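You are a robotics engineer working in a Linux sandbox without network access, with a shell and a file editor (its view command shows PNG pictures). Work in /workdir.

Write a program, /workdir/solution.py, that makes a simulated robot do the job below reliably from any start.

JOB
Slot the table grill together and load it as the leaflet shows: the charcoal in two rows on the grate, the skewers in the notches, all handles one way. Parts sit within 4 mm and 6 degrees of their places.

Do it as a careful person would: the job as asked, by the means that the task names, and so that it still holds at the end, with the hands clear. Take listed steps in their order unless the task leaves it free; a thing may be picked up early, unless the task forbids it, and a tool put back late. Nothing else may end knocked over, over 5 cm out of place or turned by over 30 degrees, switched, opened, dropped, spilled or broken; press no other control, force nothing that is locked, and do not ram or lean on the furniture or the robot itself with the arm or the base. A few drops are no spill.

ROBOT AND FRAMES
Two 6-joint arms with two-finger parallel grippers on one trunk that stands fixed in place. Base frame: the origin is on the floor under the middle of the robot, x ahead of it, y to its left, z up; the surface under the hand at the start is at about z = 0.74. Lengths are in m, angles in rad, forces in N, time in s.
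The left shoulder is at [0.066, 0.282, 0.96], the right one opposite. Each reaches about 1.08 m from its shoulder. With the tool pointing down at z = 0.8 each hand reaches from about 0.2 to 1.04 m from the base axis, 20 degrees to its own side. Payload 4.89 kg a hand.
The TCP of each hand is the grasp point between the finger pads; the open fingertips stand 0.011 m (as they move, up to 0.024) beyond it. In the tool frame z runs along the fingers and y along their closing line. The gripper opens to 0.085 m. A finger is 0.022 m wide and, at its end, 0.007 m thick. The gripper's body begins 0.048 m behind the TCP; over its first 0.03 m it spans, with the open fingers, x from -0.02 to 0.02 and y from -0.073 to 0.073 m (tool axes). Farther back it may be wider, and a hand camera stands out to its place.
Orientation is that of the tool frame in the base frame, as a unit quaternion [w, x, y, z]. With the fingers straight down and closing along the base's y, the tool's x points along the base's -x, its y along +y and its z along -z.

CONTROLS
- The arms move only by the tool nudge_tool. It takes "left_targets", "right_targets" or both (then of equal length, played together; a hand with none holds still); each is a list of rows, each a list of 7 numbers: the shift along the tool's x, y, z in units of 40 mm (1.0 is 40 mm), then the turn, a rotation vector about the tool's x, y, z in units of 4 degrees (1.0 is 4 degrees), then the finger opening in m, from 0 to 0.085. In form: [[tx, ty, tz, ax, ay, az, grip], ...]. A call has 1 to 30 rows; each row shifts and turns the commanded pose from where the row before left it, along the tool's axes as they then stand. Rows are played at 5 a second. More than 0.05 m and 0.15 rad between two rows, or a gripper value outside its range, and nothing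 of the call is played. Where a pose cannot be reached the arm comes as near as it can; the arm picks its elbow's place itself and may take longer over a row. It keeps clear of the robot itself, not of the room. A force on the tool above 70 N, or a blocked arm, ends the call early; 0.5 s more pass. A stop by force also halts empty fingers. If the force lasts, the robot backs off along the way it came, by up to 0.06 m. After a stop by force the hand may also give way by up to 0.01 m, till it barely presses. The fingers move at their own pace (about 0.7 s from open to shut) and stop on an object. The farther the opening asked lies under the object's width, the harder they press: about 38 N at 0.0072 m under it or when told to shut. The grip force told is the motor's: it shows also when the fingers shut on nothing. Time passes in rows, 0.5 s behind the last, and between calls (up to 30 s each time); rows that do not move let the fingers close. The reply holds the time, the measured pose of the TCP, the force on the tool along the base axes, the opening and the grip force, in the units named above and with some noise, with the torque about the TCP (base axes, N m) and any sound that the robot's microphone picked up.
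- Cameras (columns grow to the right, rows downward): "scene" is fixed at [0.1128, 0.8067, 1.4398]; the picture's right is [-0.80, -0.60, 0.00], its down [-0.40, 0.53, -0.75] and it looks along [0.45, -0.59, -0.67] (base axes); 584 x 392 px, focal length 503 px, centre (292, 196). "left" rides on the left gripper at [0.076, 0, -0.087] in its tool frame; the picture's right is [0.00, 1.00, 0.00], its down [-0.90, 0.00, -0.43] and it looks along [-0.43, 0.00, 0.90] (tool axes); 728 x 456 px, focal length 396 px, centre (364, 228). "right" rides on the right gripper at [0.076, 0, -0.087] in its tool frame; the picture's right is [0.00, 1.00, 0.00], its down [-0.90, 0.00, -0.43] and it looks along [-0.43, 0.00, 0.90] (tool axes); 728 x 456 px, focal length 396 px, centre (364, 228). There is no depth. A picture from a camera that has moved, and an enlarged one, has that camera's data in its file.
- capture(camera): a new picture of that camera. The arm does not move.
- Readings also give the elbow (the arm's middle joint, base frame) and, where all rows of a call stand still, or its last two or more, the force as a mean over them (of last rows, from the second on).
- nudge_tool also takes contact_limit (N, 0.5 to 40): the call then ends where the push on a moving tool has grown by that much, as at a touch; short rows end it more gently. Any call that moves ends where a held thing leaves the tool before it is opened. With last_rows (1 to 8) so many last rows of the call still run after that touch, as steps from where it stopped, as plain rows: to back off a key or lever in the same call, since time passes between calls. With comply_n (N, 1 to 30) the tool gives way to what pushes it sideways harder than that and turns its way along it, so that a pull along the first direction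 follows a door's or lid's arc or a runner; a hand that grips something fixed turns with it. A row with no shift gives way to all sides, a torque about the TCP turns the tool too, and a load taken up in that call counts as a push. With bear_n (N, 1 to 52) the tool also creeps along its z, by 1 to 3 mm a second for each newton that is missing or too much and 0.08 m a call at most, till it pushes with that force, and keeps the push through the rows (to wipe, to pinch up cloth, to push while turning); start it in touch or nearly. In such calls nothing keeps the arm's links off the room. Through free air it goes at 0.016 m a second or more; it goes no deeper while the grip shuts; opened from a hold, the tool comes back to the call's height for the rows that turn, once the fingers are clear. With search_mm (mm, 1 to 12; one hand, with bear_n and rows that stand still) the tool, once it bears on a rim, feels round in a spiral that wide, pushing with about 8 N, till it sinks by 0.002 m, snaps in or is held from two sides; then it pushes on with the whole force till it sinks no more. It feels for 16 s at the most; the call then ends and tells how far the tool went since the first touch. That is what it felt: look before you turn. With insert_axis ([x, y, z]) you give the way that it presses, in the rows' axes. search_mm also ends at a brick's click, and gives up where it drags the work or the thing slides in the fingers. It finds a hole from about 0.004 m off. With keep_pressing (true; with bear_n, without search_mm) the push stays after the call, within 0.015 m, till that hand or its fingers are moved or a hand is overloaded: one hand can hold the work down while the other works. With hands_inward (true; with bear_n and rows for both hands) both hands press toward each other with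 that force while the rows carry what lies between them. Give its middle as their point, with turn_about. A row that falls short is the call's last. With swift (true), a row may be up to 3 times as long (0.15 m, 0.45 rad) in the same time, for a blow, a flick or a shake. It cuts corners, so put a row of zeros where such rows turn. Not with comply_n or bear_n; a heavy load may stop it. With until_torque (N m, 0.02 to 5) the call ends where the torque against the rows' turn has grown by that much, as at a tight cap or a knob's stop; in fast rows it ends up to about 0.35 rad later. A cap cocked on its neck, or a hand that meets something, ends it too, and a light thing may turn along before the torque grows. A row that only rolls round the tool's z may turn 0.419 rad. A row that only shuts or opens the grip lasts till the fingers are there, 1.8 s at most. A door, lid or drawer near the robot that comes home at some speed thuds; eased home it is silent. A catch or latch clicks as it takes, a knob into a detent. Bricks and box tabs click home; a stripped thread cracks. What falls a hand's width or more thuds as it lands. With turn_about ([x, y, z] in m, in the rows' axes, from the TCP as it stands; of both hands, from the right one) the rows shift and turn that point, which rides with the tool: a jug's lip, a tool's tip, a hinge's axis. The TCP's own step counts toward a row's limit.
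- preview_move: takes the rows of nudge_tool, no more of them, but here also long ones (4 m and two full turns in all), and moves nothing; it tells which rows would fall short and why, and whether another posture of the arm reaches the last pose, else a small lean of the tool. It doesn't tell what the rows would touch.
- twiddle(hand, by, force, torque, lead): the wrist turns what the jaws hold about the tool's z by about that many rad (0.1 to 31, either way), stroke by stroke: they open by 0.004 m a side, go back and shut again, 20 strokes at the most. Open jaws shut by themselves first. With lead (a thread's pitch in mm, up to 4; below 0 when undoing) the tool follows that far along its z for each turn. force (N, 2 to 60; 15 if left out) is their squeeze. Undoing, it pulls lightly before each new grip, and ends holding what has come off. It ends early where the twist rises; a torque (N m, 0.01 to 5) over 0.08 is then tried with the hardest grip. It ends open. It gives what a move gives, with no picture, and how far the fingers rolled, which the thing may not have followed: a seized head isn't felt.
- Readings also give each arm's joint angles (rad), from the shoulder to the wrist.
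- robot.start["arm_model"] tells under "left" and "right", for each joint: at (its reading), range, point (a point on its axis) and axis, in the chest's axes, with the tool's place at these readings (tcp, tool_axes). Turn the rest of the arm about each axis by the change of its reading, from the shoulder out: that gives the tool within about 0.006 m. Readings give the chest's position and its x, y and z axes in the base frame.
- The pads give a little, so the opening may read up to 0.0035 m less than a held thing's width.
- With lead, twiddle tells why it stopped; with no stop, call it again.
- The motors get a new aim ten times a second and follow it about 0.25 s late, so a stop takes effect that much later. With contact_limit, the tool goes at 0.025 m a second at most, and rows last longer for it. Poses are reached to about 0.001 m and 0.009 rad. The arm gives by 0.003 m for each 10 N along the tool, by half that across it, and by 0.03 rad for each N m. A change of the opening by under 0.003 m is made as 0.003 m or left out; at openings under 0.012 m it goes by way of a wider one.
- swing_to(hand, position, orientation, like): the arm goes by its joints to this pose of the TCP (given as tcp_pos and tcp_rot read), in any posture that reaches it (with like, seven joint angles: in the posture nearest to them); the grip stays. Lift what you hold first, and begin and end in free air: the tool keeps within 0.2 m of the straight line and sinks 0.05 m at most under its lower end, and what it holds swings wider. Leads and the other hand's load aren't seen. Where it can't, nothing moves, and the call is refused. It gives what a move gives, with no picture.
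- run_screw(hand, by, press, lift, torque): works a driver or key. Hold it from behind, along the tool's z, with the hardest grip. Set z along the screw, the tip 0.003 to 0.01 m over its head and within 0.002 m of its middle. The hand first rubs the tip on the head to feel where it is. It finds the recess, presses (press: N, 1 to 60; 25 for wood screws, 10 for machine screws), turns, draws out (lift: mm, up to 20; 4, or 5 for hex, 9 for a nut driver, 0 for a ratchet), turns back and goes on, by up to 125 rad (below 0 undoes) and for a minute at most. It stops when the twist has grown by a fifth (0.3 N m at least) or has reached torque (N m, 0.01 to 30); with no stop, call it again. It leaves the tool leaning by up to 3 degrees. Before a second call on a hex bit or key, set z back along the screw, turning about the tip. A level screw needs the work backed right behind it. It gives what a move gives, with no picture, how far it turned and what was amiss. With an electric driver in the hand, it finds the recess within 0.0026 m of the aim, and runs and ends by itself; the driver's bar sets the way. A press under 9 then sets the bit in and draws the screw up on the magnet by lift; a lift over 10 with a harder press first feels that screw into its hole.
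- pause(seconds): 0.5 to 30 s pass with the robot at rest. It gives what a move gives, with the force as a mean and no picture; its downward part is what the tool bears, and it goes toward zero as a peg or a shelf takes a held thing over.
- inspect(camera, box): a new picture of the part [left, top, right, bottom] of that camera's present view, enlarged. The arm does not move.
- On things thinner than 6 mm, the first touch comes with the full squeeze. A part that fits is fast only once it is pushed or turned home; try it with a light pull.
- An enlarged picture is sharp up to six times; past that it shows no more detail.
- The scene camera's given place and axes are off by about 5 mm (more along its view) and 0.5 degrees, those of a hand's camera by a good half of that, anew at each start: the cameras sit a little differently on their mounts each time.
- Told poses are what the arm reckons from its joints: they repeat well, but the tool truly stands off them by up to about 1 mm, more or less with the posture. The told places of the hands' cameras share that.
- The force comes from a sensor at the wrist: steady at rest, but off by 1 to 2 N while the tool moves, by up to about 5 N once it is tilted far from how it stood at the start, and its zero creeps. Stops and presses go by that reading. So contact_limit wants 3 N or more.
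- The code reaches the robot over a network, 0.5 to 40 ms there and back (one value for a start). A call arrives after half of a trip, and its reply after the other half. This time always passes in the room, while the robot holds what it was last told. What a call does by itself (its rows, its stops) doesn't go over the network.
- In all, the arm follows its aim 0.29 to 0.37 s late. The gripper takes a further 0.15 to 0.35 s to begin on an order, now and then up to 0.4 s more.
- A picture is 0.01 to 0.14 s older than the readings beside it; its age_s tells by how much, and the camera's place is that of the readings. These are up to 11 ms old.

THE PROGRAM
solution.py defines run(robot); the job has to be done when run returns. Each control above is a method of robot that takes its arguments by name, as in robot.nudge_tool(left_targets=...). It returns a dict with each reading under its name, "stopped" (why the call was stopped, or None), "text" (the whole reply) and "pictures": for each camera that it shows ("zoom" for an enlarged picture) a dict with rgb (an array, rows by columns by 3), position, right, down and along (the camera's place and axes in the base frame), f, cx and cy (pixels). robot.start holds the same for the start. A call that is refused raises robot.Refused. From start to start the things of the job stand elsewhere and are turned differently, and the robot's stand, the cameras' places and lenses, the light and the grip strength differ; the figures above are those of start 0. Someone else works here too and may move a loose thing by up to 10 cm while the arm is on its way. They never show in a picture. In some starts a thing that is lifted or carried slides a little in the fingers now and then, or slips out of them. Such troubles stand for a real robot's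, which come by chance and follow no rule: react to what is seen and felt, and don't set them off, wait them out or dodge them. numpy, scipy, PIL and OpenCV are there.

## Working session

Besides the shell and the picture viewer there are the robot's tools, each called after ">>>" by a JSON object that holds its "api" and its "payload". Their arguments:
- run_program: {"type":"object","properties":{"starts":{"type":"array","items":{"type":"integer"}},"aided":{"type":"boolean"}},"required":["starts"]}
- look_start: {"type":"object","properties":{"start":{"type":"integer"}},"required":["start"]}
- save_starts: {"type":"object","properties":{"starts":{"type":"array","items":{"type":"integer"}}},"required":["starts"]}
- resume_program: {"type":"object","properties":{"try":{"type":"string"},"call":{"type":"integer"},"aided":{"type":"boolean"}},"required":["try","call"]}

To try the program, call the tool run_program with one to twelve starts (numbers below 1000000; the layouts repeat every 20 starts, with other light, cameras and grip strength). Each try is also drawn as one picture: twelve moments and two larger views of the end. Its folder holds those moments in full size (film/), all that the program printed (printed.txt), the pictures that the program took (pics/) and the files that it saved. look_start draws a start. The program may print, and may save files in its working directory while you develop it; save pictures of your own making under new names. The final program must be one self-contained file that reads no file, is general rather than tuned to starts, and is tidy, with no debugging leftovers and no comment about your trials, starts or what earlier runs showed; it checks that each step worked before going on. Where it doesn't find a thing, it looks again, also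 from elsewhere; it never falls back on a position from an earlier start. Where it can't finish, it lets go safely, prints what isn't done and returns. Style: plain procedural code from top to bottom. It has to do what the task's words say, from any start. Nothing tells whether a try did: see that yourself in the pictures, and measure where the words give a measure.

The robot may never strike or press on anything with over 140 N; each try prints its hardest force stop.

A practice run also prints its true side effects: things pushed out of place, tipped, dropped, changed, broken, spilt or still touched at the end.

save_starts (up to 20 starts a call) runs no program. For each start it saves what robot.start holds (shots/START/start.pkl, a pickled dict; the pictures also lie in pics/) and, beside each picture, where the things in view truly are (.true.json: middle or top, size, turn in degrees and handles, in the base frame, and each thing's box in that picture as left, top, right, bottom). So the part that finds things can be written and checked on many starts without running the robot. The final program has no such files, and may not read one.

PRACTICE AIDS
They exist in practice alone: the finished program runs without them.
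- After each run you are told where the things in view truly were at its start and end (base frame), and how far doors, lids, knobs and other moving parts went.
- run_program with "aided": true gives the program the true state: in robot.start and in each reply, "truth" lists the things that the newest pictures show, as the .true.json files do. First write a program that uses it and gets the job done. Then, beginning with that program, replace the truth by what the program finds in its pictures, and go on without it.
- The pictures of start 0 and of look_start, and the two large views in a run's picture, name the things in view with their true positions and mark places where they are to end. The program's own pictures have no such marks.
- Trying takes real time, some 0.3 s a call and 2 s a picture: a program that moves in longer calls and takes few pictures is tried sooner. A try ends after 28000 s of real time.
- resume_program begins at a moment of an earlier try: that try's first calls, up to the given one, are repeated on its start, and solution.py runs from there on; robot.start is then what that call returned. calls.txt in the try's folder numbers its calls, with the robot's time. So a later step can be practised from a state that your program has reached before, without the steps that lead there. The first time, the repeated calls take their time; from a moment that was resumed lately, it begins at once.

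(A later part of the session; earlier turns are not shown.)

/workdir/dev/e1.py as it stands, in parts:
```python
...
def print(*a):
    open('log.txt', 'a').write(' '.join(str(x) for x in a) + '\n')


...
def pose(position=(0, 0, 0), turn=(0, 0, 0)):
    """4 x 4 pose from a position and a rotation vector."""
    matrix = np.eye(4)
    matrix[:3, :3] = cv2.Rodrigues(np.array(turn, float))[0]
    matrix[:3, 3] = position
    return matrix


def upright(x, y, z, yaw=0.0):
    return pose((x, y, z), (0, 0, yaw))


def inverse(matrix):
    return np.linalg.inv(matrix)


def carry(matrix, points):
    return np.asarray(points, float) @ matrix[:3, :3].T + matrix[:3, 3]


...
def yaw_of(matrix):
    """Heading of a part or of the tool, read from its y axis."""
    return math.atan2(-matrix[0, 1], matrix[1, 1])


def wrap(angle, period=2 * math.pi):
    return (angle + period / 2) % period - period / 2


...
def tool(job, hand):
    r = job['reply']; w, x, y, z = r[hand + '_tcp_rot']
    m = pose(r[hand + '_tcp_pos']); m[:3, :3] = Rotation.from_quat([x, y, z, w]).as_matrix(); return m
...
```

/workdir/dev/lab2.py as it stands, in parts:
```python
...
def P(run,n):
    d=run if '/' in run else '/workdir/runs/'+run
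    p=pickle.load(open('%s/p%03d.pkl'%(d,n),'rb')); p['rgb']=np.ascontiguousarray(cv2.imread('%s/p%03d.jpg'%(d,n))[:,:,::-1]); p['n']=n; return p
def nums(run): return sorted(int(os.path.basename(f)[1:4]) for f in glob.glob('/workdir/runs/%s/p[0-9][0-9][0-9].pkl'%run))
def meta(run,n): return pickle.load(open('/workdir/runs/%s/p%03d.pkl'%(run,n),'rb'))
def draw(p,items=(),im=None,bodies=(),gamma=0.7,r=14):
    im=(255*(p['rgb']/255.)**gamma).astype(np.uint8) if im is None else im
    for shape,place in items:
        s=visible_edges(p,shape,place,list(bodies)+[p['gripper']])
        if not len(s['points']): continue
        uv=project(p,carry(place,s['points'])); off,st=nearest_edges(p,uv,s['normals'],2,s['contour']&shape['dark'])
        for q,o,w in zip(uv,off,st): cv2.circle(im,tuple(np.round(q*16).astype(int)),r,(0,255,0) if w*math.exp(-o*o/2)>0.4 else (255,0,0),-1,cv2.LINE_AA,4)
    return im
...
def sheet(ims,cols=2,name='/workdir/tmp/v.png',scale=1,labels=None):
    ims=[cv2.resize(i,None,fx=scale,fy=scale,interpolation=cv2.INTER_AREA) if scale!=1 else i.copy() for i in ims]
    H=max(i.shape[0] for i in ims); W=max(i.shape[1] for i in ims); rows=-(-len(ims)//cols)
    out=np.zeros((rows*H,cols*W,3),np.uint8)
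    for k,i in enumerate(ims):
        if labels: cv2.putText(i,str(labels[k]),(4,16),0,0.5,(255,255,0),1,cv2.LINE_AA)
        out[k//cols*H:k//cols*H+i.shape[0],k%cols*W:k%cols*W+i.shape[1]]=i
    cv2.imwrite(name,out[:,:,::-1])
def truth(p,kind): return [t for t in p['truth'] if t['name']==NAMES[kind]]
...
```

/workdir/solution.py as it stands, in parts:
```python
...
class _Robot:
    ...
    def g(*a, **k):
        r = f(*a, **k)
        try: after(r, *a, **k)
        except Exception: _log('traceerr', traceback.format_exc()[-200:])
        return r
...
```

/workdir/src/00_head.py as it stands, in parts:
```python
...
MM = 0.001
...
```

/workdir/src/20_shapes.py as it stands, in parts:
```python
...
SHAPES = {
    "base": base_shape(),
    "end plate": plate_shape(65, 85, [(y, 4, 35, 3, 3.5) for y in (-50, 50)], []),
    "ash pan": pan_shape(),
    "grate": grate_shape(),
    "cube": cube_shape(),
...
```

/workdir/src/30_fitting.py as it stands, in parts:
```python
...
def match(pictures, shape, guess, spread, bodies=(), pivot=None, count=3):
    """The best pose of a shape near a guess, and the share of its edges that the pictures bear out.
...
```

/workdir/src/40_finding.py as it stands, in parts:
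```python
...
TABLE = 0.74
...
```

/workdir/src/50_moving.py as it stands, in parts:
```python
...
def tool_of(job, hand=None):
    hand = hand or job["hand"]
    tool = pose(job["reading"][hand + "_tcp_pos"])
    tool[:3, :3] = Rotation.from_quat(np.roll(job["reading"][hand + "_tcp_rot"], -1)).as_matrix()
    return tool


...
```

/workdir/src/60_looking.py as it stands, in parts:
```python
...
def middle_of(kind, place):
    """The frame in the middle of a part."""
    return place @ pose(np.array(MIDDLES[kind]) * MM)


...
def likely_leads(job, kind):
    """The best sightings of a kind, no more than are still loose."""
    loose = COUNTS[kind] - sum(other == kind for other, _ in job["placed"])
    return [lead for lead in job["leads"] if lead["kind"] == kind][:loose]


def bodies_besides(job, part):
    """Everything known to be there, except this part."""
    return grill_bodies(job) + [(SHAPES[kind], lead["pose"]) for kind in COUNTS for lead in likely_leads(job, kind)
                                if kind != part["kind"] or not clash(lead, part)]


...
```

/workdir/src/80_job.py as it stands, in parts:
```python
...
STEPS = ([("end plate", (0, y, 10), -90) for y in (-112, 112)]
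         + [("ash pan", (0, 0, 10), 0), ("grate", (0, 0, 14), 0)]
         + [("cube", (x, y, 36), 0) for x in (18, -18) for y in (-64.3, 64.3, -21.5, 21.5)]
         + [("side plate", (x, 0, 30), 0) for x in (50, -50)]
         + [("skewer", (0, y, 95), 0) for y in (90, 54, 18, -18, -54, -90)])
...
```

```bash
cd /workdir && cat > tmp/cub.py <<'E'
exec(open('/workdir/dev/lab2.py').read())
A=[]
for run in sorted(os.path.basename(d) for d in glob.glob('/workdir/runs/%s*'%sys.argv[1])):
    N=nums(run); last={}
    for n in N[-12:]:
        m=meta(run,n)
        if truth(m,'base') and truth(m,'grate'): last=m
    if not last: continue
    b=truth(last,'base')[0]; B=upright(*b['centre'][:2],TABLE,yaw_of(last['job']['base']))
    G=np.array([(x,y,48) for x in (18,-18) for y in (-64.5,64.5,-21.5,21.5)])
    row=np.full((8,3),np.nan)
    for t in truth(last,'cube'):
        c=carry(inverse(B),t['centre'])/MM; k=np.linalg.norm(G-c,axis=1).argmin(); row[k]=(*(c-G[k])[:2],wrap(t['yaw']-b['yaw'],90))
    A.append(row); print(run[-3:],' '.join('(%4.1f %4.1f %2.0f)'%tuple(r) for r in row))
A=np.array(A); print('mean',np.nanmean(A,0).round(1).tolist()); print('sd',np.nanstd(A,(0,1)))
E
python tmp/cub.py 017; grep -h 'pick ok' runs/017*/log.txt | grep 'open 40\|open 31' | awk '{for(i=1;i<=NF;i++) if($i=="w") print $(i+1)}' | sort | uniq -c; grep -A6 'look.*cube' runs/017_start168/log.txt | head -60
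```

```text
160 (-1.2 -1.4 -1) (-1.8  0.8  0) (-1.0 -0.4  0) (-1.9 -0.3  0) ( 0.8 -0.7  0) (-1.9 -0.5  0) (-2.1 -0.5 -1) (-1.0 -0.5  0)
161 ( 0.1  0.0  0) ( 1.0  0.1  0) ( 0.7  0.1  0) ( 0.3  0.1  0) ( 1.0 -0.1  0) (-0.1 -0.0  0) ( 0.7 -0.1  0) ( 2.3  0.0 -1)
163 (-0.2 -0.2 -1) (-1.7 -0.6  3) (-0.8 -1.0 -1) (-0.2  0.1  0) (-0.3  0.8 -1) ( 1.1 -1.9  1) ( 0.2 -0.1 -2) (-0.4 -0.9 -1)
166 (-0.2  0.5  0) (-0.8 -0.5  0) (-2.0  1.5  1) (-0.9  0.5  0) (-0.2  1.5  0) ( 0.2 -0.5 -1) (-0.0  1.5 -1) ( 0.1  0.5 -1)
168 (-1.5  0.6 -1) (-2.5 -0.4  4) (-1.8 -0.4 -1) (-0.2  0.6  1) (-0.5  0.4  0) (-0.5 -0.6  0) ( 2.2  0.4  5) (-0.2  0.4  0)
169 (-1.3 -0.1 -1) ( 0.3 -0.0  1) (-0.4 -1.1  0) (-0.5 -0.0  0) (-1.3 -0.0 -2) ( 1.4 -0.9  0) (-0.5  0.0  0) ( 1.4  0.1 -1)
171 (-0.8  0.3 -1) (-0.2 -0.7 -1) (-1.3  1.3 -1) (-1.7  0.3  0) (-0.8  0.7  1) (-1.2 -0.2 -2) (-1.3 -0.3 -1) ( 0.3 -1.3 -1)
173 (-1.2  0.9  0) ( 0.4 -1.2  0) ( 0.3  0.3  2) ( 0.8  0.6  1) (-0.3  0.2 -1) ( 1.2 -0.9 -1) ( 0.1  0.5  0) (-0.3 -0.3 -1)
174 (-0.8  0.4  0) (-1.1 -0.4  3) ( 0.8  0.3  0) ( 0.3  0.4  1) ( 0.1 -0.5  1) ( 0.8 -0.4  0) (-0.3 -0.4  0) ( 0.3  0.6  0)
175 ( 0.1 -0.7  0) (-0.0 -0.6  0) (-0.9 -0.7  0) (-0.9 -1.7  0) (-0.9 -0.5  0) ( 1.0 -1.2  0) (-0.0  0.6  0) (-1.1  0.6  0)
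177 ( 0.4  0.7  0) (-0.3 -0.2  0) ( 0.1 -0.3  0) (-0.1 -0.2  1) ( 1.3 -0.9  0) (-0.4 -0.7  0) ( 0.1  0.2  1) ( 0.9  0.2  0)
178 (-0.8  0.5  0) ( 0.8 -0.4  1) (-0.9  0.5  1) (-0.1 -0.5  1) ( 0.2  0.5  0) (-0.2  0.5  0) ( 0.1 -0.5  1) ( 0.9  0.5  0)
mean [[-0.6, 0.1, -0.4], [-0.5, -0.3, 0.9], [-0.6, 0.0, 0.1], [-0.4, -0.0, 0.4], [-0.1, 0.1, -0.2], [0.1, -0.6, -0.2], [-0.1, 0.1, 0.2], [0.3, -0.0, -0.5]]
sd [0.9 0.7 1.1]
     21 24.7
     40 24.8
     11 25.0
      7 25.1
      7 25.2
      6 25.3
      4 25.4
 248 p047   look left cube 0.91 [474 -54 742.4 y5.0 t0.0] err [-0.3 -0.1 -1.1] ty-0.0 tt0
 259 p048   pick ok left cost 1.4 [474 -54 783.4 y5.0 t0.0] open 40 w 24.8 err [-0.5 -0.3  0.3] ty0.2 tt0
 262 p049     hold [-0.  0. -0.] [ 0. -0.  0.] err [-0.7 -0.1 -0.4] ty0.4 tt0
 266 p049     release at [18 -64 39.5 y-0.2 t0.2] [-0.4 -0.1  1. ]
 272 p051 seated cube 0.89 [-1.6  0.2 -0. ] [ 0.   0.  -1.6] err [-0.8 -0.4  0.5] ty-0.3 tt0
 275 p052   look left cube 0.96 [474 2 741.3 y-92.2 t0.0] err [ 0.4 -0.  -2.2] ty-0.2 tt0
 287 p053   pick ok left cost 1.4 [474 2 782.3 y-2.2 t0.0] open 40 w 24.8 err [-0.1 -0.5 -0.2] ty0.1 tt0
 290 p054     hold [ 0.  0. -0.] [0. 0. 0.] err [ 0.1 -0.3 -0.7] ty-0.0 tt0
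 293 p054     release at [17 64 38.5 y0.1 t0.4] [-0.4 -0.1  1.1]
 300 p056 seated cube 0.87 [-2.4 -0.7 -0. ] [0.  0.  2.2] err [-0.4 -0.5  0.5] ty-1.6 tt0
 303 p057   look left cube 0.95 [524 2 741.4 y-86.2 t0.0] err [ 0.3 -0.  -2.1] ty-0.2 tt0
 315 p058   pick ok left cost 0.1 [524 2 782.4 y3.8 t0.0] open 40 w 25.2 err [ 0.1  0.1 -1.2] ty-0.6 tt0
 318 p059     hold [0. 0. 0.] [0. 0. 0.] err [ 0.7 -0.  -1.7] ty-0.7 tt0
 321 p059     release at [17 -21 38.7 y0.1 t0.3] [-0.9  0.3  0.4]
 328 p061 seated cube 0.92 [-1.4 -0.2 -0. ] [ 0.   0.  -1.1] err [-0.1 -0.1  0.5] ty0.2 tt0
 331 p062   look left cube 0.89 [424 144 741.5 y7.7 t0.0] err [-1.2 -0.   2. ] ty-0.3 tt0
 343 p063   pick ok left cost 0.1 [424 144 782.5 y7.7 t0.0] open 40 w 24.8 err [-0.6  0.1  1. ] ty-0.1 tt0
 347 p064     hold [ 0.  0. -0.] [0. 0. 0.] err [-0.8 -0.   0.3] ty0.5 tt0
 350 p064     release at [18 22 39.3 y0.2 t0.1] [0.  0.3 1.2]
 357 p066 seated cube 0.91 [ 0.4  0.6 -0. ] [ 0.   0.  -0.2] err [0.3 0.2 0.5] ty-0.9 tt0
 360 p067   look left cube 0.96 [474 58 741.6 y91.7 t0.0] err [ 0.2  0.2 -1.9] ty-0.3 tt0
 371 p068   pick ok left cost 1.4 [474 58 782.6 y1.7 t0.0] open 40 w 24.8 err [-0.1 -0.1 -0.9] ty-0.1 tt0
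 374 p069     hold [-0.  0. -0.] [0. 0. 0.] err [-0.4 -0.4 -1.8] ty-0.5 tt0
 378 p069     release at [-18 -64 38.1 y-0.3 t0.1] [-0.7  0.1  1.3]
 385 p071 seated cube 0.81 [-0.5 -0.1 -0. ] [0.  0.  0.8] err [-0.4 -0.4  0.5] ty1.2 tt0
 387 p072   look left cube 0.95 [524 58 741.3 y87.1 t0.0] err [ 0.3  0.1 -2.2] ty0.1 tt0
 399 p073   pick ok left cost 1.6 [524 58 782.3 y-2.9 t0.0] open 40 w 24.8 err [ 0.2  0.2 -1.2] ty0.4 tt0
 401 p074     hold [0. 0. 0.] [0. 0. 0.] err [ 0.2 -0.4 -0.9] ty0.4 tt0
 405 p074     release at [-17 64 38.6 y-0.4 t0.1] [-0.3 -0.4  0.5]
 412 p076 seated cube 0.84 [-0.7 -0.7 -0. ] [ 0.   0.  -0.3] err [-0.1 -0.2  0.5] ty0.0 tt0
 414 p077   look left cube 0.91 [519 108 740.8 y-68.1 t0.0] err [ 0.5 -0.  -2.7] ty-1.1 tt0
 427 p078   pick ok left cost 0.4 [519 108 781.8 y21.9 t0.0] open 40 w 25.2 err [ 0.4  0.  -0.9] ty-1.4 tt0
 430 p079     hold [-0.  0.  0.] [ 0. -0.  0.] err [ 0.1 -0.7 -1.5] ty0.7 tt0
 434 p079     release at [-18 -22 38.6 y0.2 t0.1] [-0.4 -0.1  1.3]
 440 p081 seated cube 0.81 [ 1.8  0.1 -0. ] [0.  0.  2.9] err [-1.  -0.6  0.5] ty-1.7 tt0
 443 p082   look left cube 0.91 [442 -122 740.6 y20.1 t0.0] err [-1.  -0.6  1.1] ty-0.9 tt0
 456 p083   pick ok left cost 0.4 [442 -122 781.6 y20.1 t0.0] open 40 w 24.8 err [-0.8 -0.1 -0.2] ty-0.6 tt0
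 460 p084     hold [-0.  0. -0.] [ 0. -0.  0.] err [-0.3 -0.6 -0.2] ty0.3 tt0
 463 p084     release at [-18 21 39.3 y-0.0 t0.3] [-0.8  0.2  0.5]
 470 p086 seated cube 0.81 [ 0.   0.1 -0. ] [ 0.   0.  -0.8] err [-0.3 -0.2  0.5] ty-0.5 tt0
 473 p087   look left side plate 0.81 [766 335 752.0 y-0.2 t0.2] err [-0.3  0.1  0.5] ty-0.2 tt0
 487 p088   pick ok left cost 3.1 [766 335 826.0 y89.8 t0.2] open 22 w 2.8 err [0.1 0.1 0.4] ty-0.6 tt0
```

```bash
cd /workdir && cat > tmp/gr.py <<'E'
exec(open('/workdir/dev/lab2.py').read())
for run in sys.argv[1:]:
    prev=None; print(run)
    for n in nums(run):
        m=meta(run,n); g=truth(m,'grate')
        if not g or m['job']['base'] is None or len(m['job']['placed'])<3: continue
        c=carry(inverse(m['job']['base']),g[0]['centre'])/MM
        if prev is None or np.linalg.norm(c-prev)>0.5: print('  ',n,len(m['job']['placed']),c,g[0]['yaw'])
        prev=c
E
python tmp/gr.py 016_start149 016_start151 016_start146 016_start154; grep -n '"cube": dict(spots' -A1 runs/016_start149/solution.py; grep -n '"cube", (x' runs/016_start149/solution.py;  grep -A5 'look.*cube' runs/016_start149/log.txt | head -40
```

```text
016_start149
   42 3 [-175.5  297.4   31. ] -90.0
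   44 3 [-0.7 -0.6 67. ] 88.0
   45 3 [-0.2 -0.6 37. ] 88.0
   47 4 [ 0.4 -0.6 37. ] 88.0
   50 4 [ 0.7 -3.2 37. ] 88.0
   60 6 [ 1.  -2.8 37. ] 88.0
   62 7 [ 0.2 -3.4 37. ] 88.0
   65 7 [ 0.6 -3.8 37. ] 88.0
   67 8 [ 0.1 -3.6 37. ] 88.0
   70 8 [ 1.  -3.7 37. ] 88.0
   72 9 [ 0.5 -3.3 37. ] 88.0
   85 11 [ 1.  -2.9 37. ] 88.0
   90 12 [-0.4 -3.  37. ] 88.0
   92 13 [ 1.2 -3.4 37. ] 88.0
   95 13 [-0.2 -2.9 37. ] 88.0
   97 14 [ 0.4 -3.8 37. ] 88.0
   103 15 [ 0.8 -3.4 37. ] 88.0
016_start151
   42 3 [-164.6  319.6   31. ] -90.0
   44 3 [ 0.  -0.1 66. ] -89.0
   45 3 [-1.2 -0.6 37. ] -90.0
   47 4 [-0.9 -1.3 37. ] -90.0
   50 4 [-0.1 -1.4 37. ] -90.0
   52 5 [-1.1 -1.1 37. ] -90.0
   60 6 [-0.7 -0.8 37. ] -90.0
   65 7 [-0.7 -1.7 37. ] -90.0
   67 8 [-1.2 -1.5 37. ] -90.0
   75 9 [-1.5  2.9 37. ] -90.0
   90 12 [-1.4  2.5 37. ] -90.0
   92 13 [ 0.2  2.8 37. ] -90.0
   98 13 [-0.9  2.8 37. ] -90.0
   106 15 [-0.4  2.6 37. ] -90.0
   130 19 [-0.5  3.1 37. ] -90.0
016_start146
   42 3 [-165.  305.   31.] -90.0
   44 3 [ 0. -1. 67.] -90.0
   45 3 [ 0.1 -0.  37. ] -90.0
   50 4 [-0.1 -2.1 37. ] -90.0
   55 5 [ 1.1  1.9 37. ] -90.0
   65 7 [ 2.3  2.2 37. ] -90.0
   70 8 [ 2.7  1.8 37. ] -90.0
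   72 9 [ 2.1  2.3 37. ] -90.0
   80 10 [ 1.9  1.4 37. ] -90.0
   82 11 [ 2.   2.1 37. ] -90.0
   85 11 [ 2.3  2.8 37. ] -90.0
   90 12 [ 0.7  1.4 37. ] -90.0
   92 13 [ 1.8  1.8 37. ] -90.0
   95 13 [ 0.9  1.9 37. ] -90.0
   103 15 [ 1.9  2.2 37. ] -90.0
016_start154
   42 3 [-139.2  320.3   31. ] -90.0
   44 3 [-0.2 -0.7 67. ] -87.0
   45 3 [-0.2 -1.1 37. ] -87.0
   50 4 [-0.1 -2.5 37. ] -87.0
   55 5 [ 0.3  1.4 37. ] -87.0
   57 6 [-0.4  1.3 37. ] -87.0
   60 6 [ 0.4  1.5 37. ] -87.0
   62 7 [-0.3  1.4 37. ] -87.0
   65 7 [ 0.7  0.9 37. ] -87.0
   67 8 [-0.4  1.2 37. ] -87.0
   70 8 [ 0.2  1.3 37. ] -86.0
   75 9 [-0.6  1.5 37. ] -86.0
   92 13 [ 0.8  1.2 37. ] -86.0
   97 14 [ 0.   0.9 37. ] -86.0
   103 15 [ 0.1  1.6 37. ] -86.0
884:    "cube": dict(spots=[(x, 0, 16.5) for x in (0, -4, 4)], yaws=(0, 180), width=25, open=(40, 31), shut=0,
885-                 release=28, hover=32, push=4),
1112:         + [("cube", (x, y, 36), 0) for x in (18, -18) for y in (-63.5, 63.5, -21.5, 21.5)]
 265 p047   look left cube 0.95 [475 8 742.5 y-2.4 t0.0] err [ 1.1 -0.4 -1. ] ty0.6 tt0
 278 p048   pick ok left cost 2.9 [475 8 783.0 y-2.4 t0.0] open 40 w 24.8 err [ 0.8 -0.2 -0.5] ty0.1 tt0
 281 p049     hold [ 0.7  0.  -0.1] [ 0.  -0.1  0. ] err [ 1.   0.3 -0.7] ty0.1 tt0
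 285 p049     release at [18 -64 35.0 y0.0 t0.2] [-0.4 -0.1  1.1]
 292 p051 seated cube 0.92 [-0.1 -2.1 -0. ] [0.  0.  0.1] err [0.5 0.1 0.5] ty0.3 tt0
 294 p052   look left cube 0.96 [425 8 743.3 y-87.9 t0.0] err [ 0.5 -0.2 -0.2] ty0.1 tt0
 307 p053   pick ok left cost 2.9 [425 8 783.8 y2.1 t0.0] open 40 w 24.8 err [ 0.5 -0.1 -0.3] ty0.4 tt0
 310 p054     hold [ 0.1  0.  -0.1] [-0.   0.2 -0. ] err [ 0.4  0.4 -0.2] ty0.4 tt0
 312 p054       stop: row 5 (left hand): the force on the tool changed  [630.3  45.9 818.2] [-0.1  0.8  0.4] lim 4
 313 p054     release at [18 64 37.8 y-0.2 t0.2] [-0.1  0.8  0.4]
 320 p056 seated cube 0.91 [-1.9 -0.3 -0. ] [0.  0.  2.6] err [0.1 0.2 0.5] ty-0.2 tt0
 323 p057   look left cube 0.96 [425 -48 742.4 y88.3 t0.0] err [ 1.  -0.4 -1.1] ty0.3 tt0
 335 p058   pick ok left cost 0.1 [425 -48 782.9 y-1.7 t0.0] open 40 w 24.8 err [ 0.5 -0.5  0.2] ty0.1 tt0
 338 p059     hold [ 0.2 -0.   0.1] [-0.  0.  0.] err [ 0.3  0.2 -0.1] ty0.1 tt0
 338 p059     base [-1 -1 0.0 y-0.0 t0.0] err [ 0.1 -1.2  0. ] ty0.2 tt0
 340 p059       stop: row 5 (left hand): the force on the tool changed  [627.5 -40.1 816.2] [-0.2  0.   0.9] lim 4
 342 p059     release at [18 -22 35.6 y-0.1 t0.2] [-0.2  0.   0.9]
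--
 352 p062   look left cube 0.94 [475 -48 742.7 y-85.7 t0.0] err [ 1.  -0.  -0.8] ty0.3 tt0
 364 p063   pick ok left cost 0.1 [475 -48 783.2 y4.3 t0.0] open 40 w 25.2 err [ 0.6 -0.   0.5] ty1.0 tt0
 366 p064     hold [ 0.2 -0.   0.5] [-0. -0.  0.] err [ 0.6  0.8 -0.6] ty-0.8 tt0
 370 p064     release at [17 21 35.9 y-0.2 t0.1] [-0.2  0.   3.3]
 377 p066 seated cube 0.92 [-1.4 -0.2 -0. ] [0.  0.  0.5] err [0.3 0.5 0.5] ty-0.3 tt0
 385 p067   look right cube 0.94 [388 -182 742.1 y-0.5 t0.0] err [-0.2 -0.2  2.6] ty-0.5 tt0
 397 p068   pick ok right cost 2.9 [388 -182 782.6 y-0.5 t0.0] open 40 w 24.8 err [-1.1 -0.   2.6] ty-0.6 tt0
 400 p069     hold [0.2 0.  0.4] [0.  0.1 0. ] err [-0.6 -0.   2.3] ty-0.1 tt1
 403 p069       stop: row 5 (right hand): the force on the tool changed [590.1 -80.  819.1] [-0.8  0.6  0.2] lim 4
 404 p069     release at [-18 -63 38.2 y-0.0 t0.3] [-0.8  0.6  0.2]
 412 p071 seated cube 0.85 [ 0.6  0.7 -0. ] [0.  0.  0.5] err [-0.1  0.1  0.5] ty0.3 tt0
 414 p072   look right cube 0.92 [376 -129 742.1 y-72.3 t0.0] err [-0.4  0.1  2.6] ty-1.3 tt0
 427 p073   pick ok right cost 3.2 [376 -129 782.6 y17.7 t0.0] open 40 w 25.2 err [ 0.   0.2 -0.2] ty-1.3 tt0
 430 p074     hold [ 0.3  0.  -0.3] [ 0.  -0.1  0. ] err [ 0.5  0.1 -0.5] ty0.1 tt0
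 432 p074       stop: row 5 (right hand): the force on the tool changed [595.1  47.  817.6] [-0.3  0.2  0.5] lim 4
 434 p074     release at [-18 64 37.4 y-0.2 t0.1] [-0.3  0.2  0.5]
 441 p076 seated cube 0.85 [-0.2  0.2 -0. ] [0.  0.  0.5] err [ 0.4 -0.2  0.5] ty-0.6 tt0
 444 p077   look right cube 0.89 [373 -35 741.6 y-70.3 t0.0] err [-0.4  0.   2.1] ty-0.3 tt0
 456 p078   pick ok right cost 0.4 [373 -35 782.1 y19.7 t0.0] open 40 w 25.2 err [-0.5 -0.1  2. ] ty-0.1 tt0
 459 p079     hold [ 0.4 -0.  -0.5] [-0.   0.4 -0. ] err [-0.8 -0.4  0.8] ty-0.1 tt0
 461 p079       stop: row 5 (right hand): the force on the tool changed [591.6 -37.9 817.3] [-0.5  0.   0. ] lim 4
 463 p079     release at [-18 -21 37.3 y0.1 t0.1] [-0.5  0.   0. ]
```

```bash
cd /workdir && cat > tmp/sh.py <<'E'
exec(open('/workdir/dev/lab2.py').read())
import collections
R=collections.defaultdict(list)
for run in sorted(os.path.basename(d) for d in glob.glob('/workdir/runs/017*')):
    for n in nums(run):
        m=meta(run,n)
        if m['by'][-1]!='put': continue
        p=P(run,n); job=p['job']; h=job['held']; tool=tool_of(job); k=h['kind']
        if k in('cube','skewer') and n%3: continue
        pl,s=match([p],SHAPES[k],tool@h['pose'],(1.5,2.5,1.5,0.3,1,0.6),pivot=tool@pose((0,0,.012)))
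        pl2,s2=match([p],SHAPES[k],tool@h['taken']@pose((0,0,-.003)),(6 if 'plate' in k else 1.5,2.5,7,0.3,0 if k=='cube' else 9,0.6),pivot=tool@pose((0,0,.012)))
        R[k].append((max(s,s2),run[-3:],n))
for k,v in R.items(): v.sort(); print(k,len(v),['%.2f %s/%d'%x for x in v[:6]],'med %.2f'%v[len(v)//2][0])
ims=[]
for n in (48,49):
    p=P('017_start160',n); ims.append(draw(p,[(SHAPES['ash pan'],tool_of(p['job'])@p['job']['held']['pose'])] if p['job']['held'] else []))
p=P('017_start161',[n for n in nums('017_start161') if meta('017_start161',n)['by'][-1]=='put'][2]); ims.append(draw(p,[(SHAPES['ash pan'],tool_of(p['job'])@p['job']['held']['pose'])]))
p=P('017_start161',[n for n in nums('017_start161') if meta('017_start161',n)['by'][-1]=='put'][3]); ims.append(draw(p,[(SHAPES['grate'],tool_of(p['job'])@p['job']['held']['pose'])]))
sheet(ims,2,scale=0.8)
E
python tmp/sh.py
```

```text
end plate 26 ['0.69 171/29', '0.72 166/34', '0.74 160/34', '0.75 166/29', '0.76 168/29', '0.76 168/34'] med 0.81
ash pan 15 ['0.57 160/49', '0.58 171/39', '0.62 160/61', '0.65 160/50', '0.66 160/51', '0.73 168/39'] med 0.75
grate 12 ['0.70 163/44', '0.72 171/44', '0.73 160/66', '0.73 168/44', '0.76 166/44', '0.76 174/44'] med 0.77
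cube 35 ['0.71 171/84', '0.74 171/54', '0.76 174/54', '0.77 163/69', '0.78 177/87', '0.78 163/84'] med 0.82
side plate 24 ['0.74 171/98', '0.75 166/89', '0.75 160/111', '0.78 160/116', '0.80 166/94', '0.81 171/89'] med 0.86
skewer 48 ['0.59 168/108', '0.62 173/135', '0.66 168/114', '0.67 166/114', '0.68 161/108', '0.69 174/108'] med 0.74
```

View /workdir/tmp/v.png

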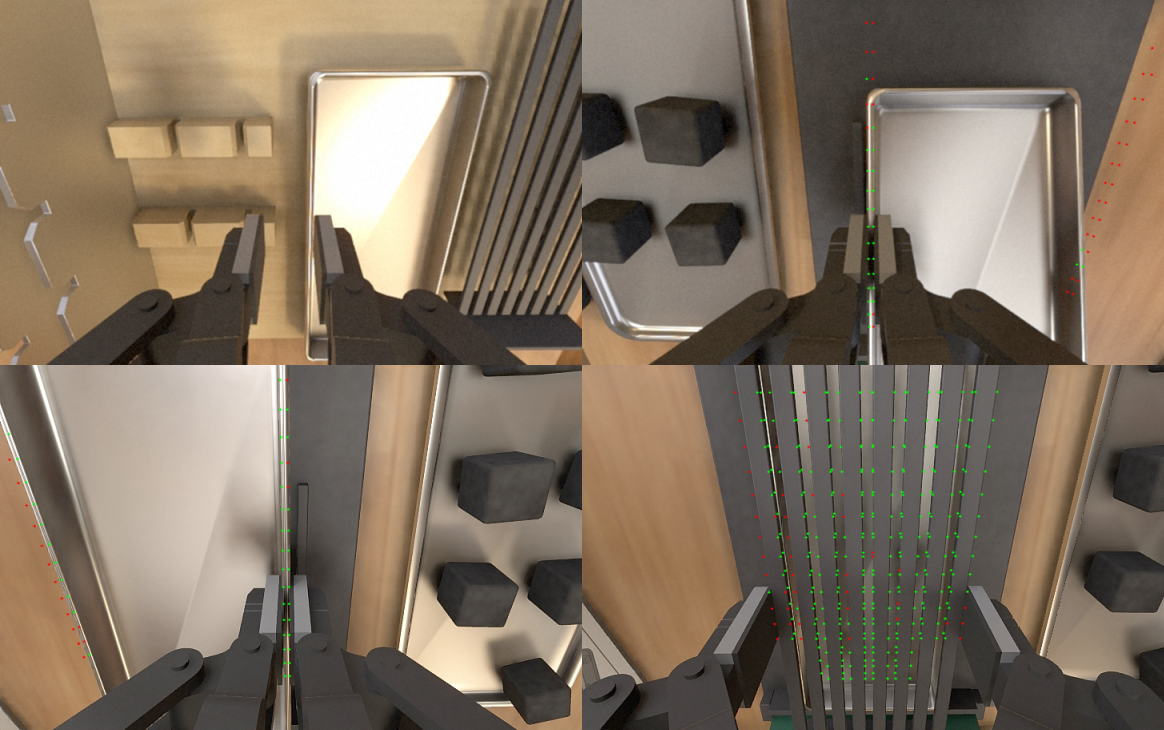

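```bash
cd /workdir && cat > tmp/riv.py <<'E'
exec(open('/workdir/dev/lab2.py').read())
import collections
for run in sorted(os.path.basename(d) for d in glob.glob('/workdir/runs/01[67]*')):
    N=nums(run)
    for n in N:
        if n>70: break
        m=meta(run,n)
        if m['by'][-1]!='pick': continue
        k=STEPS[len(m['job']['placed'])][0]
        if k not in('ash pan','grate'): continue
        p=P(run,n); job=p['job']; L=likely_leads(job,k)
        if not L: continue
        part=L[0]; bodies=bodies_besides(job,part)
        st,_=match([p],SHAPES[k],part['pose'],(3,2,2,0,0,1),bodies,middle_of(k,part['pose']))
        def rating(pl,shift,spread):
            g=pl@pose((0,shift,0)); return match([p],SHAPES[k],g,spread,bodies,middle_of(k,g),count=1)[1]
        t=time.time()
        here=rating(st,0,(2,2,1,0,0,1)); riv=[rating(st,s,(2,10,1,0,0,1)) for s in np.arange(-.09,.091,.02) if abs(s)>0.015]
        wrong=[rating(st,s,(2,2,1,0,0,1)) for s in (-.06,-.03,-.015,.015,.03,.06)]
        print(run[-3:],n,k[:5],'here %.2f'%here,'rival %+.2f'%(max(riv)-here),'wrong',' '.join('%+.2f'%(w-here) for w in wrong),'%.1fs'%(time.time()-t))
E
python tmp/riv.py
```

```text
145 38 ash p here 0.67 rival +0.12 wrong -0.10 +0.06 +0.09 -0.33 -0.23 -0.30 0.6s
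145 43 grate here 0.64 rival -0.05 wrong -0.06 -0.04 -0.02 -0.10 -0.12 -0.14 1.6s
145 45 grate here 0.64 rival -0.05 wrong -0.06 -0.04 -0.01 -0.10 -0.12 -0.12 2.6s
146 38 ash p here 0.91 rival -0.04 wrong -0.38 -0.35 -0.24 -0.14 -0.06 -0.22 0.6s
146 43 grate here 0.76 rival -0.04 wrong -0.08 -0.04 -0.02 -0.13 -0.18 -0.20 2.0s
149 38 ash p here 0.83 rival -0.02 wrong -0.31 -0.31 -0.26 -0.02 -0.06 -0.18 0.5s
149 43 grate here 0.72 rival -0.02 wrong -0.15 -0.16 -0.11 +0.01 -0.02 -0.05 1.4s
151 38 ash p here 0.74 rival -0.00 wrong -0.12 +0.04 -0.02 -0.26 -0.32 -0.35 0.4s
151 43 grate here 0.70 rival -0.03 wrong -0.23 -0.17 -0.10 -0.02 -0.03 -0.06 1.3s
152 38 ash p here 0.80 rival -0.04 wrong -0.17 -0.08 -0.04 -0.32 -0.30 -0.38 1.0s
152 43 grate here 0.69 rival -0.03 wrong -0.07 -0.05 -0.02 -0.12 -0.15 -0.19 1.7s
154 38 ash p here 0.67 rival -0.02 wrong -0.13 -0.01 -0.03 -0.27 -0.29 -0.32 0.6s
154 43 grate here 0.68 rival -0.03 wrong -0.24 -0.17 -0.11 -0.03 -0.04 -0.05 1.5s
155 38 ash p here 0.82 rival -0.04 wrong -0.18 -0.04 -0.04 -0.26 -0.30 -0.32 0.9s
155 43 grate here 0.68 rival -0.01 wrong -0.02 -0.00 +0.01 -0.06 -0.10 -0.11 1.4s
156 38 ash p here 0.80 rival -0.12 wrong -0.36 -0.31 -0.30 -0.04 -0.05 -0.17 0.6s
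156 43 grate here 0.68 rival -0.04 wrong -0.07 -0.04 -0.01 -0.08 -0.14 -0.18 1.5s
157 38 ash p here 0.90 rival -0.05 wrong -0.20 -0.07 -0.11 -0.34 -0.34 -0.41 0.8s
157 43 grate here 0.75 rival -0.01 wrong -0.14 -0.11 -0.08 +0.02 +0.01 -0.04 1.4s
158 38 ash p here 0.79 rival +0.01 wrong -0.33 -0.30 -0.29 +0.04 -0.01 -0.15 0.5s
158 43 grate here 0.69 rival -0.04 wrong -0.06 -0.01 -0.02 -0.10 -0.15 -0.18 1.3s
160 48 ash p here 0.20 rival +0.28 wrong -0.03 +0.08 +0.10 +0.03 -0.01 +0.00 0.5s
160 56 ash p here 0.65 rival -0.03 wrong -0.25 -0.22 -0.21 -0.06 -0.09 -0.16 0.5s
160 58 ash p here 0.68 rival -0.04 wrong -0.15 -0.06 -0.02 -0.20 -0.25 -0.27 0.7s
160 60 ash p here 0.63 rival -0.06 wrong -0.26 -0.06 -0.07 -0.04 -0.12 -0.20 0.5s
160 65 grate here 0.66 rival -0.03 wrong -0.07 -0.04 -0.00 -0.08 -0.11 -0.11 1.5s
161 38 ash p here 0.87 rival -0.05 wrong -0.35 -0.31 -0.33 -0.06 -0.08 -0.22 0.7s
161 43 grate here 0.72 rival -0.01 wrong -0.16 -0.15 -0.13 +0.01 -0.02 -0.04 1.2s
163 38 ash p here 0.78 rival -0.05 wrong -0.32 -0.33 -0.25 +0.00 -0.06 -0.14 0.5s
163 43 grate here 0.74 rival -0.02 wrong -0.15 -0.11 -0.08 +0.01 -0.01 -0.05 1.4s
166 38 ash p here 0.81 rival +0.02 wrong -0.11 -0.00 -0.02 -0.29 -0.31 -0.36 0.5s
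166 43 grate here 0.72 rival -0.01 wrong -0.08 -0.02 +0.00 -0.08 -0.12 -0.14 1.4s
168 38 ash p here 0.69 rival -0.02 wrong -0.14 -0.03 -0.01 -0.27 -0.24 -0.32 0.5s
168 43 grate here 0.66 rival -0.03 wrong -0.07 -0.03 -0.01 -0.10 -0.14 -0.15 1.6s
169 38 ash p here 0.85 rival -0.00 wrong -0.33 -0.31 -0.19 +0.02 -0.03 -0.16 0.6s
169 43 grate here 0.72 rival -0.01 wrong -0.14 -0.12 -0.12 +0.01 -0.01 -0.05 1.4s
171 38 ash p here 0.65 rival +0.16 wrong -0.07 +0.00 +0.08 -0.18 -0.19 -0.23 0.5s
171 43 grate here 0.64 rival -0.03 wrong -0.06 -0.03 +0.01 -0.08 -0.08 -0.08 1.5s
173 38 ash p here 0.83 rival -0.04 wrong -0.37 -0.38 -0.33 -0.07 -0.07 -0.19 0.5s
173 43 grate here 0.74 rival -0.03 wrong -0.26 -0.18 -0.13 -0.02 -0.04 -0.05 1.6s
174 38 ash p here 0.91 rival -0.05 wrong -0.17 -0.05 -0.03 -0.31 -0.33 -0.40 0.5s
174 43 grate here 0.75 rival -0.01 wrong -0.15 -0.12 -0.11 +0.02 -0.01 -0.05 1.5s
175 38 ash p here 0.86 rival -0.04 wrong -0.36 -0.31 -0.29 -0.01 -0.08 -0.15 0.5s
175 43 grate here 0.69 rival -0.03 wrong -0.05 +0.01 +0.00 -0.06 -0.10 -0.14 1.3s
177 38 ash p here 0.71 rival -0.00 wrong -0.13 -0.01 -0.10 -0.18 -0.23 -0.32 0.5s
177 43 grate here 0.68 rival -0.02 wrong -0.06 -0.03 +0.01 -0.08 -0.10 -0.12 1.4s
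178 38 ash p here 0.84 rival -0.08 wrong -0.18 -0.07 -0.04 -0.30 -0.30 -0.34 0.5s
178 43 grate here 0.77 rival -0.03 wrong -0.04 -0.01 -0.01 -0.11 -0.15 -0.20 1.4s
```

```bash
cd /workdir && cat > tmp/v1.py <<'E'
exec(open('/workdir/dev/lab2.py').read())
ims=[]
for run,n in (('016_start145',38),('017_start171',38),('017_start160',48),('017_start174',38)):
    p=P(run,n); job=p['job']; part=likely_leads(job,'ash pan')[0]
    print(run,part['pose'][:3,3]/MM,[ (t['centre'],t['yaw']) for t in truth(p,'ash pan')],[ (t['centre'],t['yaw']) for t in truth(P(run,n-1),'ash pan')])
    ims.append(draw(p,[(SHAPES['ash pan'],part['pose'])],r=24))
sheet(ims,2,scale=0.8)
E
python tmp/v1.py; grep -A8 'look.*ash' runs/016_start145/log.txt runs/017_start171/log.txt -h | cut -c1-150
```

```text
016_start145 [698.8 384.  747. ] [([0.697, 0.385, 0.758], -90.0)] [([0.697, 0.385, 0.758], -90.0)]
017_start171 [698.4 285.2 746.8] [([0.697, 0.285, 0.758], -90.0)] [([0.697, 0.285, 0.758], -90.0)]
017_start160 [539.9 441.2 746.7] [([0.53, 0.481, 0.758], -91.0)] [([0.539, 0.442, 0.758], -91.0)]
017_start174 [547.4 284.5 746.8] [([0.547, 0.285, 0.758], -90.0)] [([0.547, 0.285, 0.758], -90.0)]
 178 p037   look left ash pan 0.85 [699 384 747.0 y-0.3 t0.1] err [ 1.8 -1.  -1. ] ty-0.3 tt0
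 192 p038   pick ok left cost 3.1 [740 384 778.0 y89.7 t0.1] open 20 w 2.7 err [ 1.1 -0.   1.9] ty0.0 tt0
 200 p039     hold [-0.1  0.8  4.3] [-0.   0.3  0.2] err [ 2.4  0.1 -2.4] ty-0.3 tt1
 203 p039     release at [0 -1 9.3 y0.1 t0.2] [-0.2  0.7 -0.9]
 212 p041 seated ash pan 0.80 [-0.7 -2.3 -0.5] [-0.2  0.2 -0.1] err [ 1.2 -0.5 -0.5] ty-0.5 tt0
 216 p042   look left grate 0.75 [596 385 746.8 y-0.5 t0.7] err [ 1.8 -0.3 -1.2] ty-0.5 tt0
 221 p043   pick FAILED left cost 24.7 [596 385 777.3 y89.5 t0.7] open 85 w 85.3 
 226 p044   look left grate 0.77 [596 385 746.6 y-0.4 t1.0] err [ 1.7 -0.3 -1.4] ty-0.4 tt0
 241 p045   pick ok left cost 23.5 [596 385 777.1 y89.6 t1.0] open 85 w 72.0 err [ 1.2 -0.4  0.8] ty-0.6 tt0
--
 171 p037   look left ash pan 0.90 [698 285 746.8 y-0.1 t0.2] err [ 1.4  0.2 -1.2] ty-0.1 tt0
 185 p038   pick ok left cost 3.1 [740 285 777.7 y89.9 t0.2] open 20 w 2.7 err [ 0.6  0.4 -0.5] ty0.2 tt0
 193 p039     hold [-0. -0.  0.] [-0. -0.  0.] err [ 0.8 -0.1  1. ] ty0.2 tt1
 195 p039       stop: row 5 (left hand): the force on the tool changed  [721.5 -32.5 781.3] [ 0.4 -0.8  1. ] lim 5
 197 p039     release at [1 -0 10.5 y0.2 t0.1] [ 0.4 -0.8  1. ]
 206 p041 seated ash pan 0.81 [0.3 0.8 0.6] [0.6 0.8 0.3] err [ 0.8 -0.3  0.6] ty-0.3 tt0
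 209 p042   look left grate 0.77 [595 285 746.4 y-0.1 t0.5] err [ 1.2  0.1 -1.6] ty-0.1 tt0
 224 p043   pick ok left cost 19.8 [595 285 776.9 y89.9 t0.5] open 85 w 72.0 err [ 0.5  0.3 -0. ] ty-0.1 tt0
 233 p044     hold [ 0.  0. -0.] [ 0.  0. -0.] err [0.3 0.2 0.3] ty-0.5 tt1
```

View /workdir/tmp/v.png

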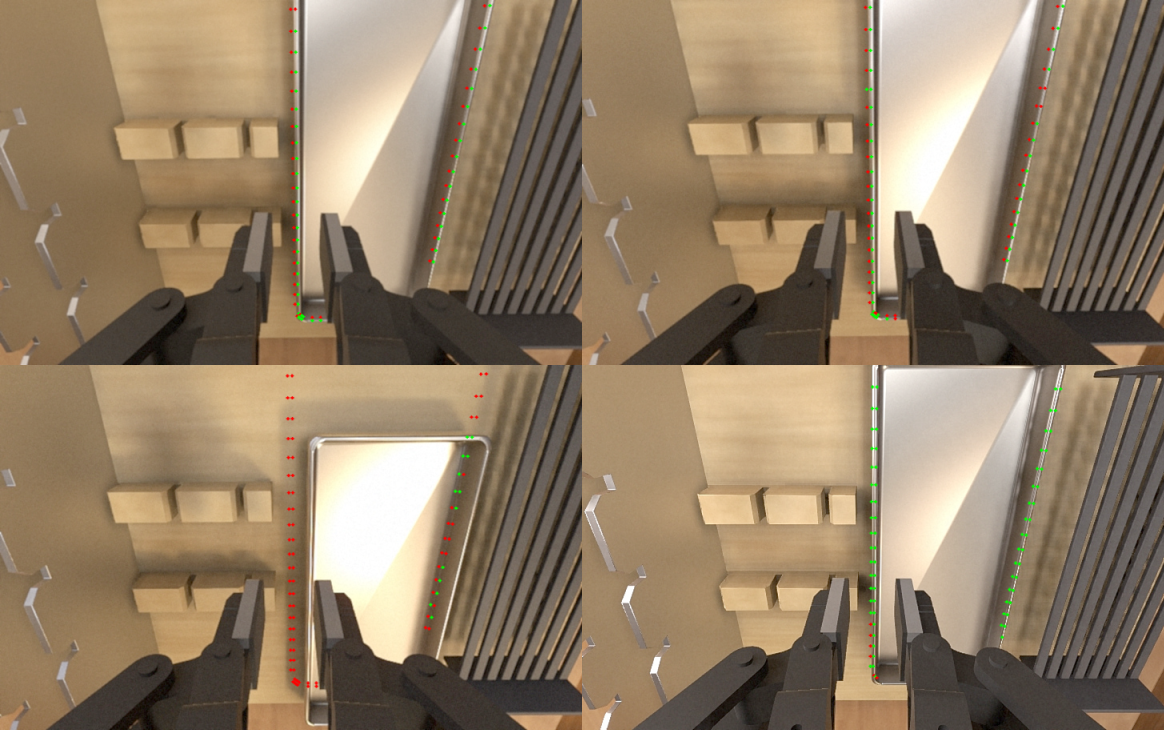

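```bash
cd /workdir && cat > tmp/nearstat.py <<'E'
exec(open('/workdir/dev/lab2.py').read())
import collections
R=collections.defaultdict(list)
for run in sorted(os.path.basename(d) for d in glob.glob('/workdir/runs/01[67]*')):
    N=nums(run); M={n:meta(run,n) for n in N}
    for n in N:
        if M[n]['by'][-1]!='pick' or n+1 not in M or not M[n+1]['job']['held']: continue
        h=M[n+1]['job']['held']; k=h['kind']; c=middle_of(k,h['grasp']@h['taken'])[:3,3]
        s=middle_of(k,M[n]['job']['last seen'][k])[:3,3]
        R[k].append((np.linalg.norm((c-s)[:2])/MM,run[-3:],n))
for k,v in R.items(): v.sort(reverse=True); print(k,len(v),['%.1f %s/%d'%x for x in v[:6]],'med %.1f'%v[len(v)//2][0])
E
python tmp/nearstat.py
```

```text
end plate 46 ['2.6 160/33', '1.5 158/28', '1.3 161/33', '1.2 145/28', '1.2 157/33', '1.1 151/28'] med 0.5
ash pan 23 ['9.9 160/48', '1.8 158/38', '1.3 157/38', '1.3 152/38', '1.3 149/38', '0.9 169/38'] med 0.8
grate 22 ['1.5 158/43', '1.0 155/43', '0.9 149/43', '0.9 156/43', '0.9 178/43', '0.8 161/43'] med 0.6
cube 176 ['1.6 173/83', '1.4 161/68', '1.4 161/63', '1.4 154/48', '1.3 161/48', '1.3 146/58'] med 0.6
side plate 44 ['0.9 157/91', '0.9 152/96', '0.9 158/95', '0.8 154/88', '0.8 145/90', '0.7 146/93'] med 0.3
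skewer 131 ['2.5 157/135', '2.1 175/113', '2.0 156/98', '1.8 175/137', '1.6 146/98', '1.6 145/122'] med 0.7
```

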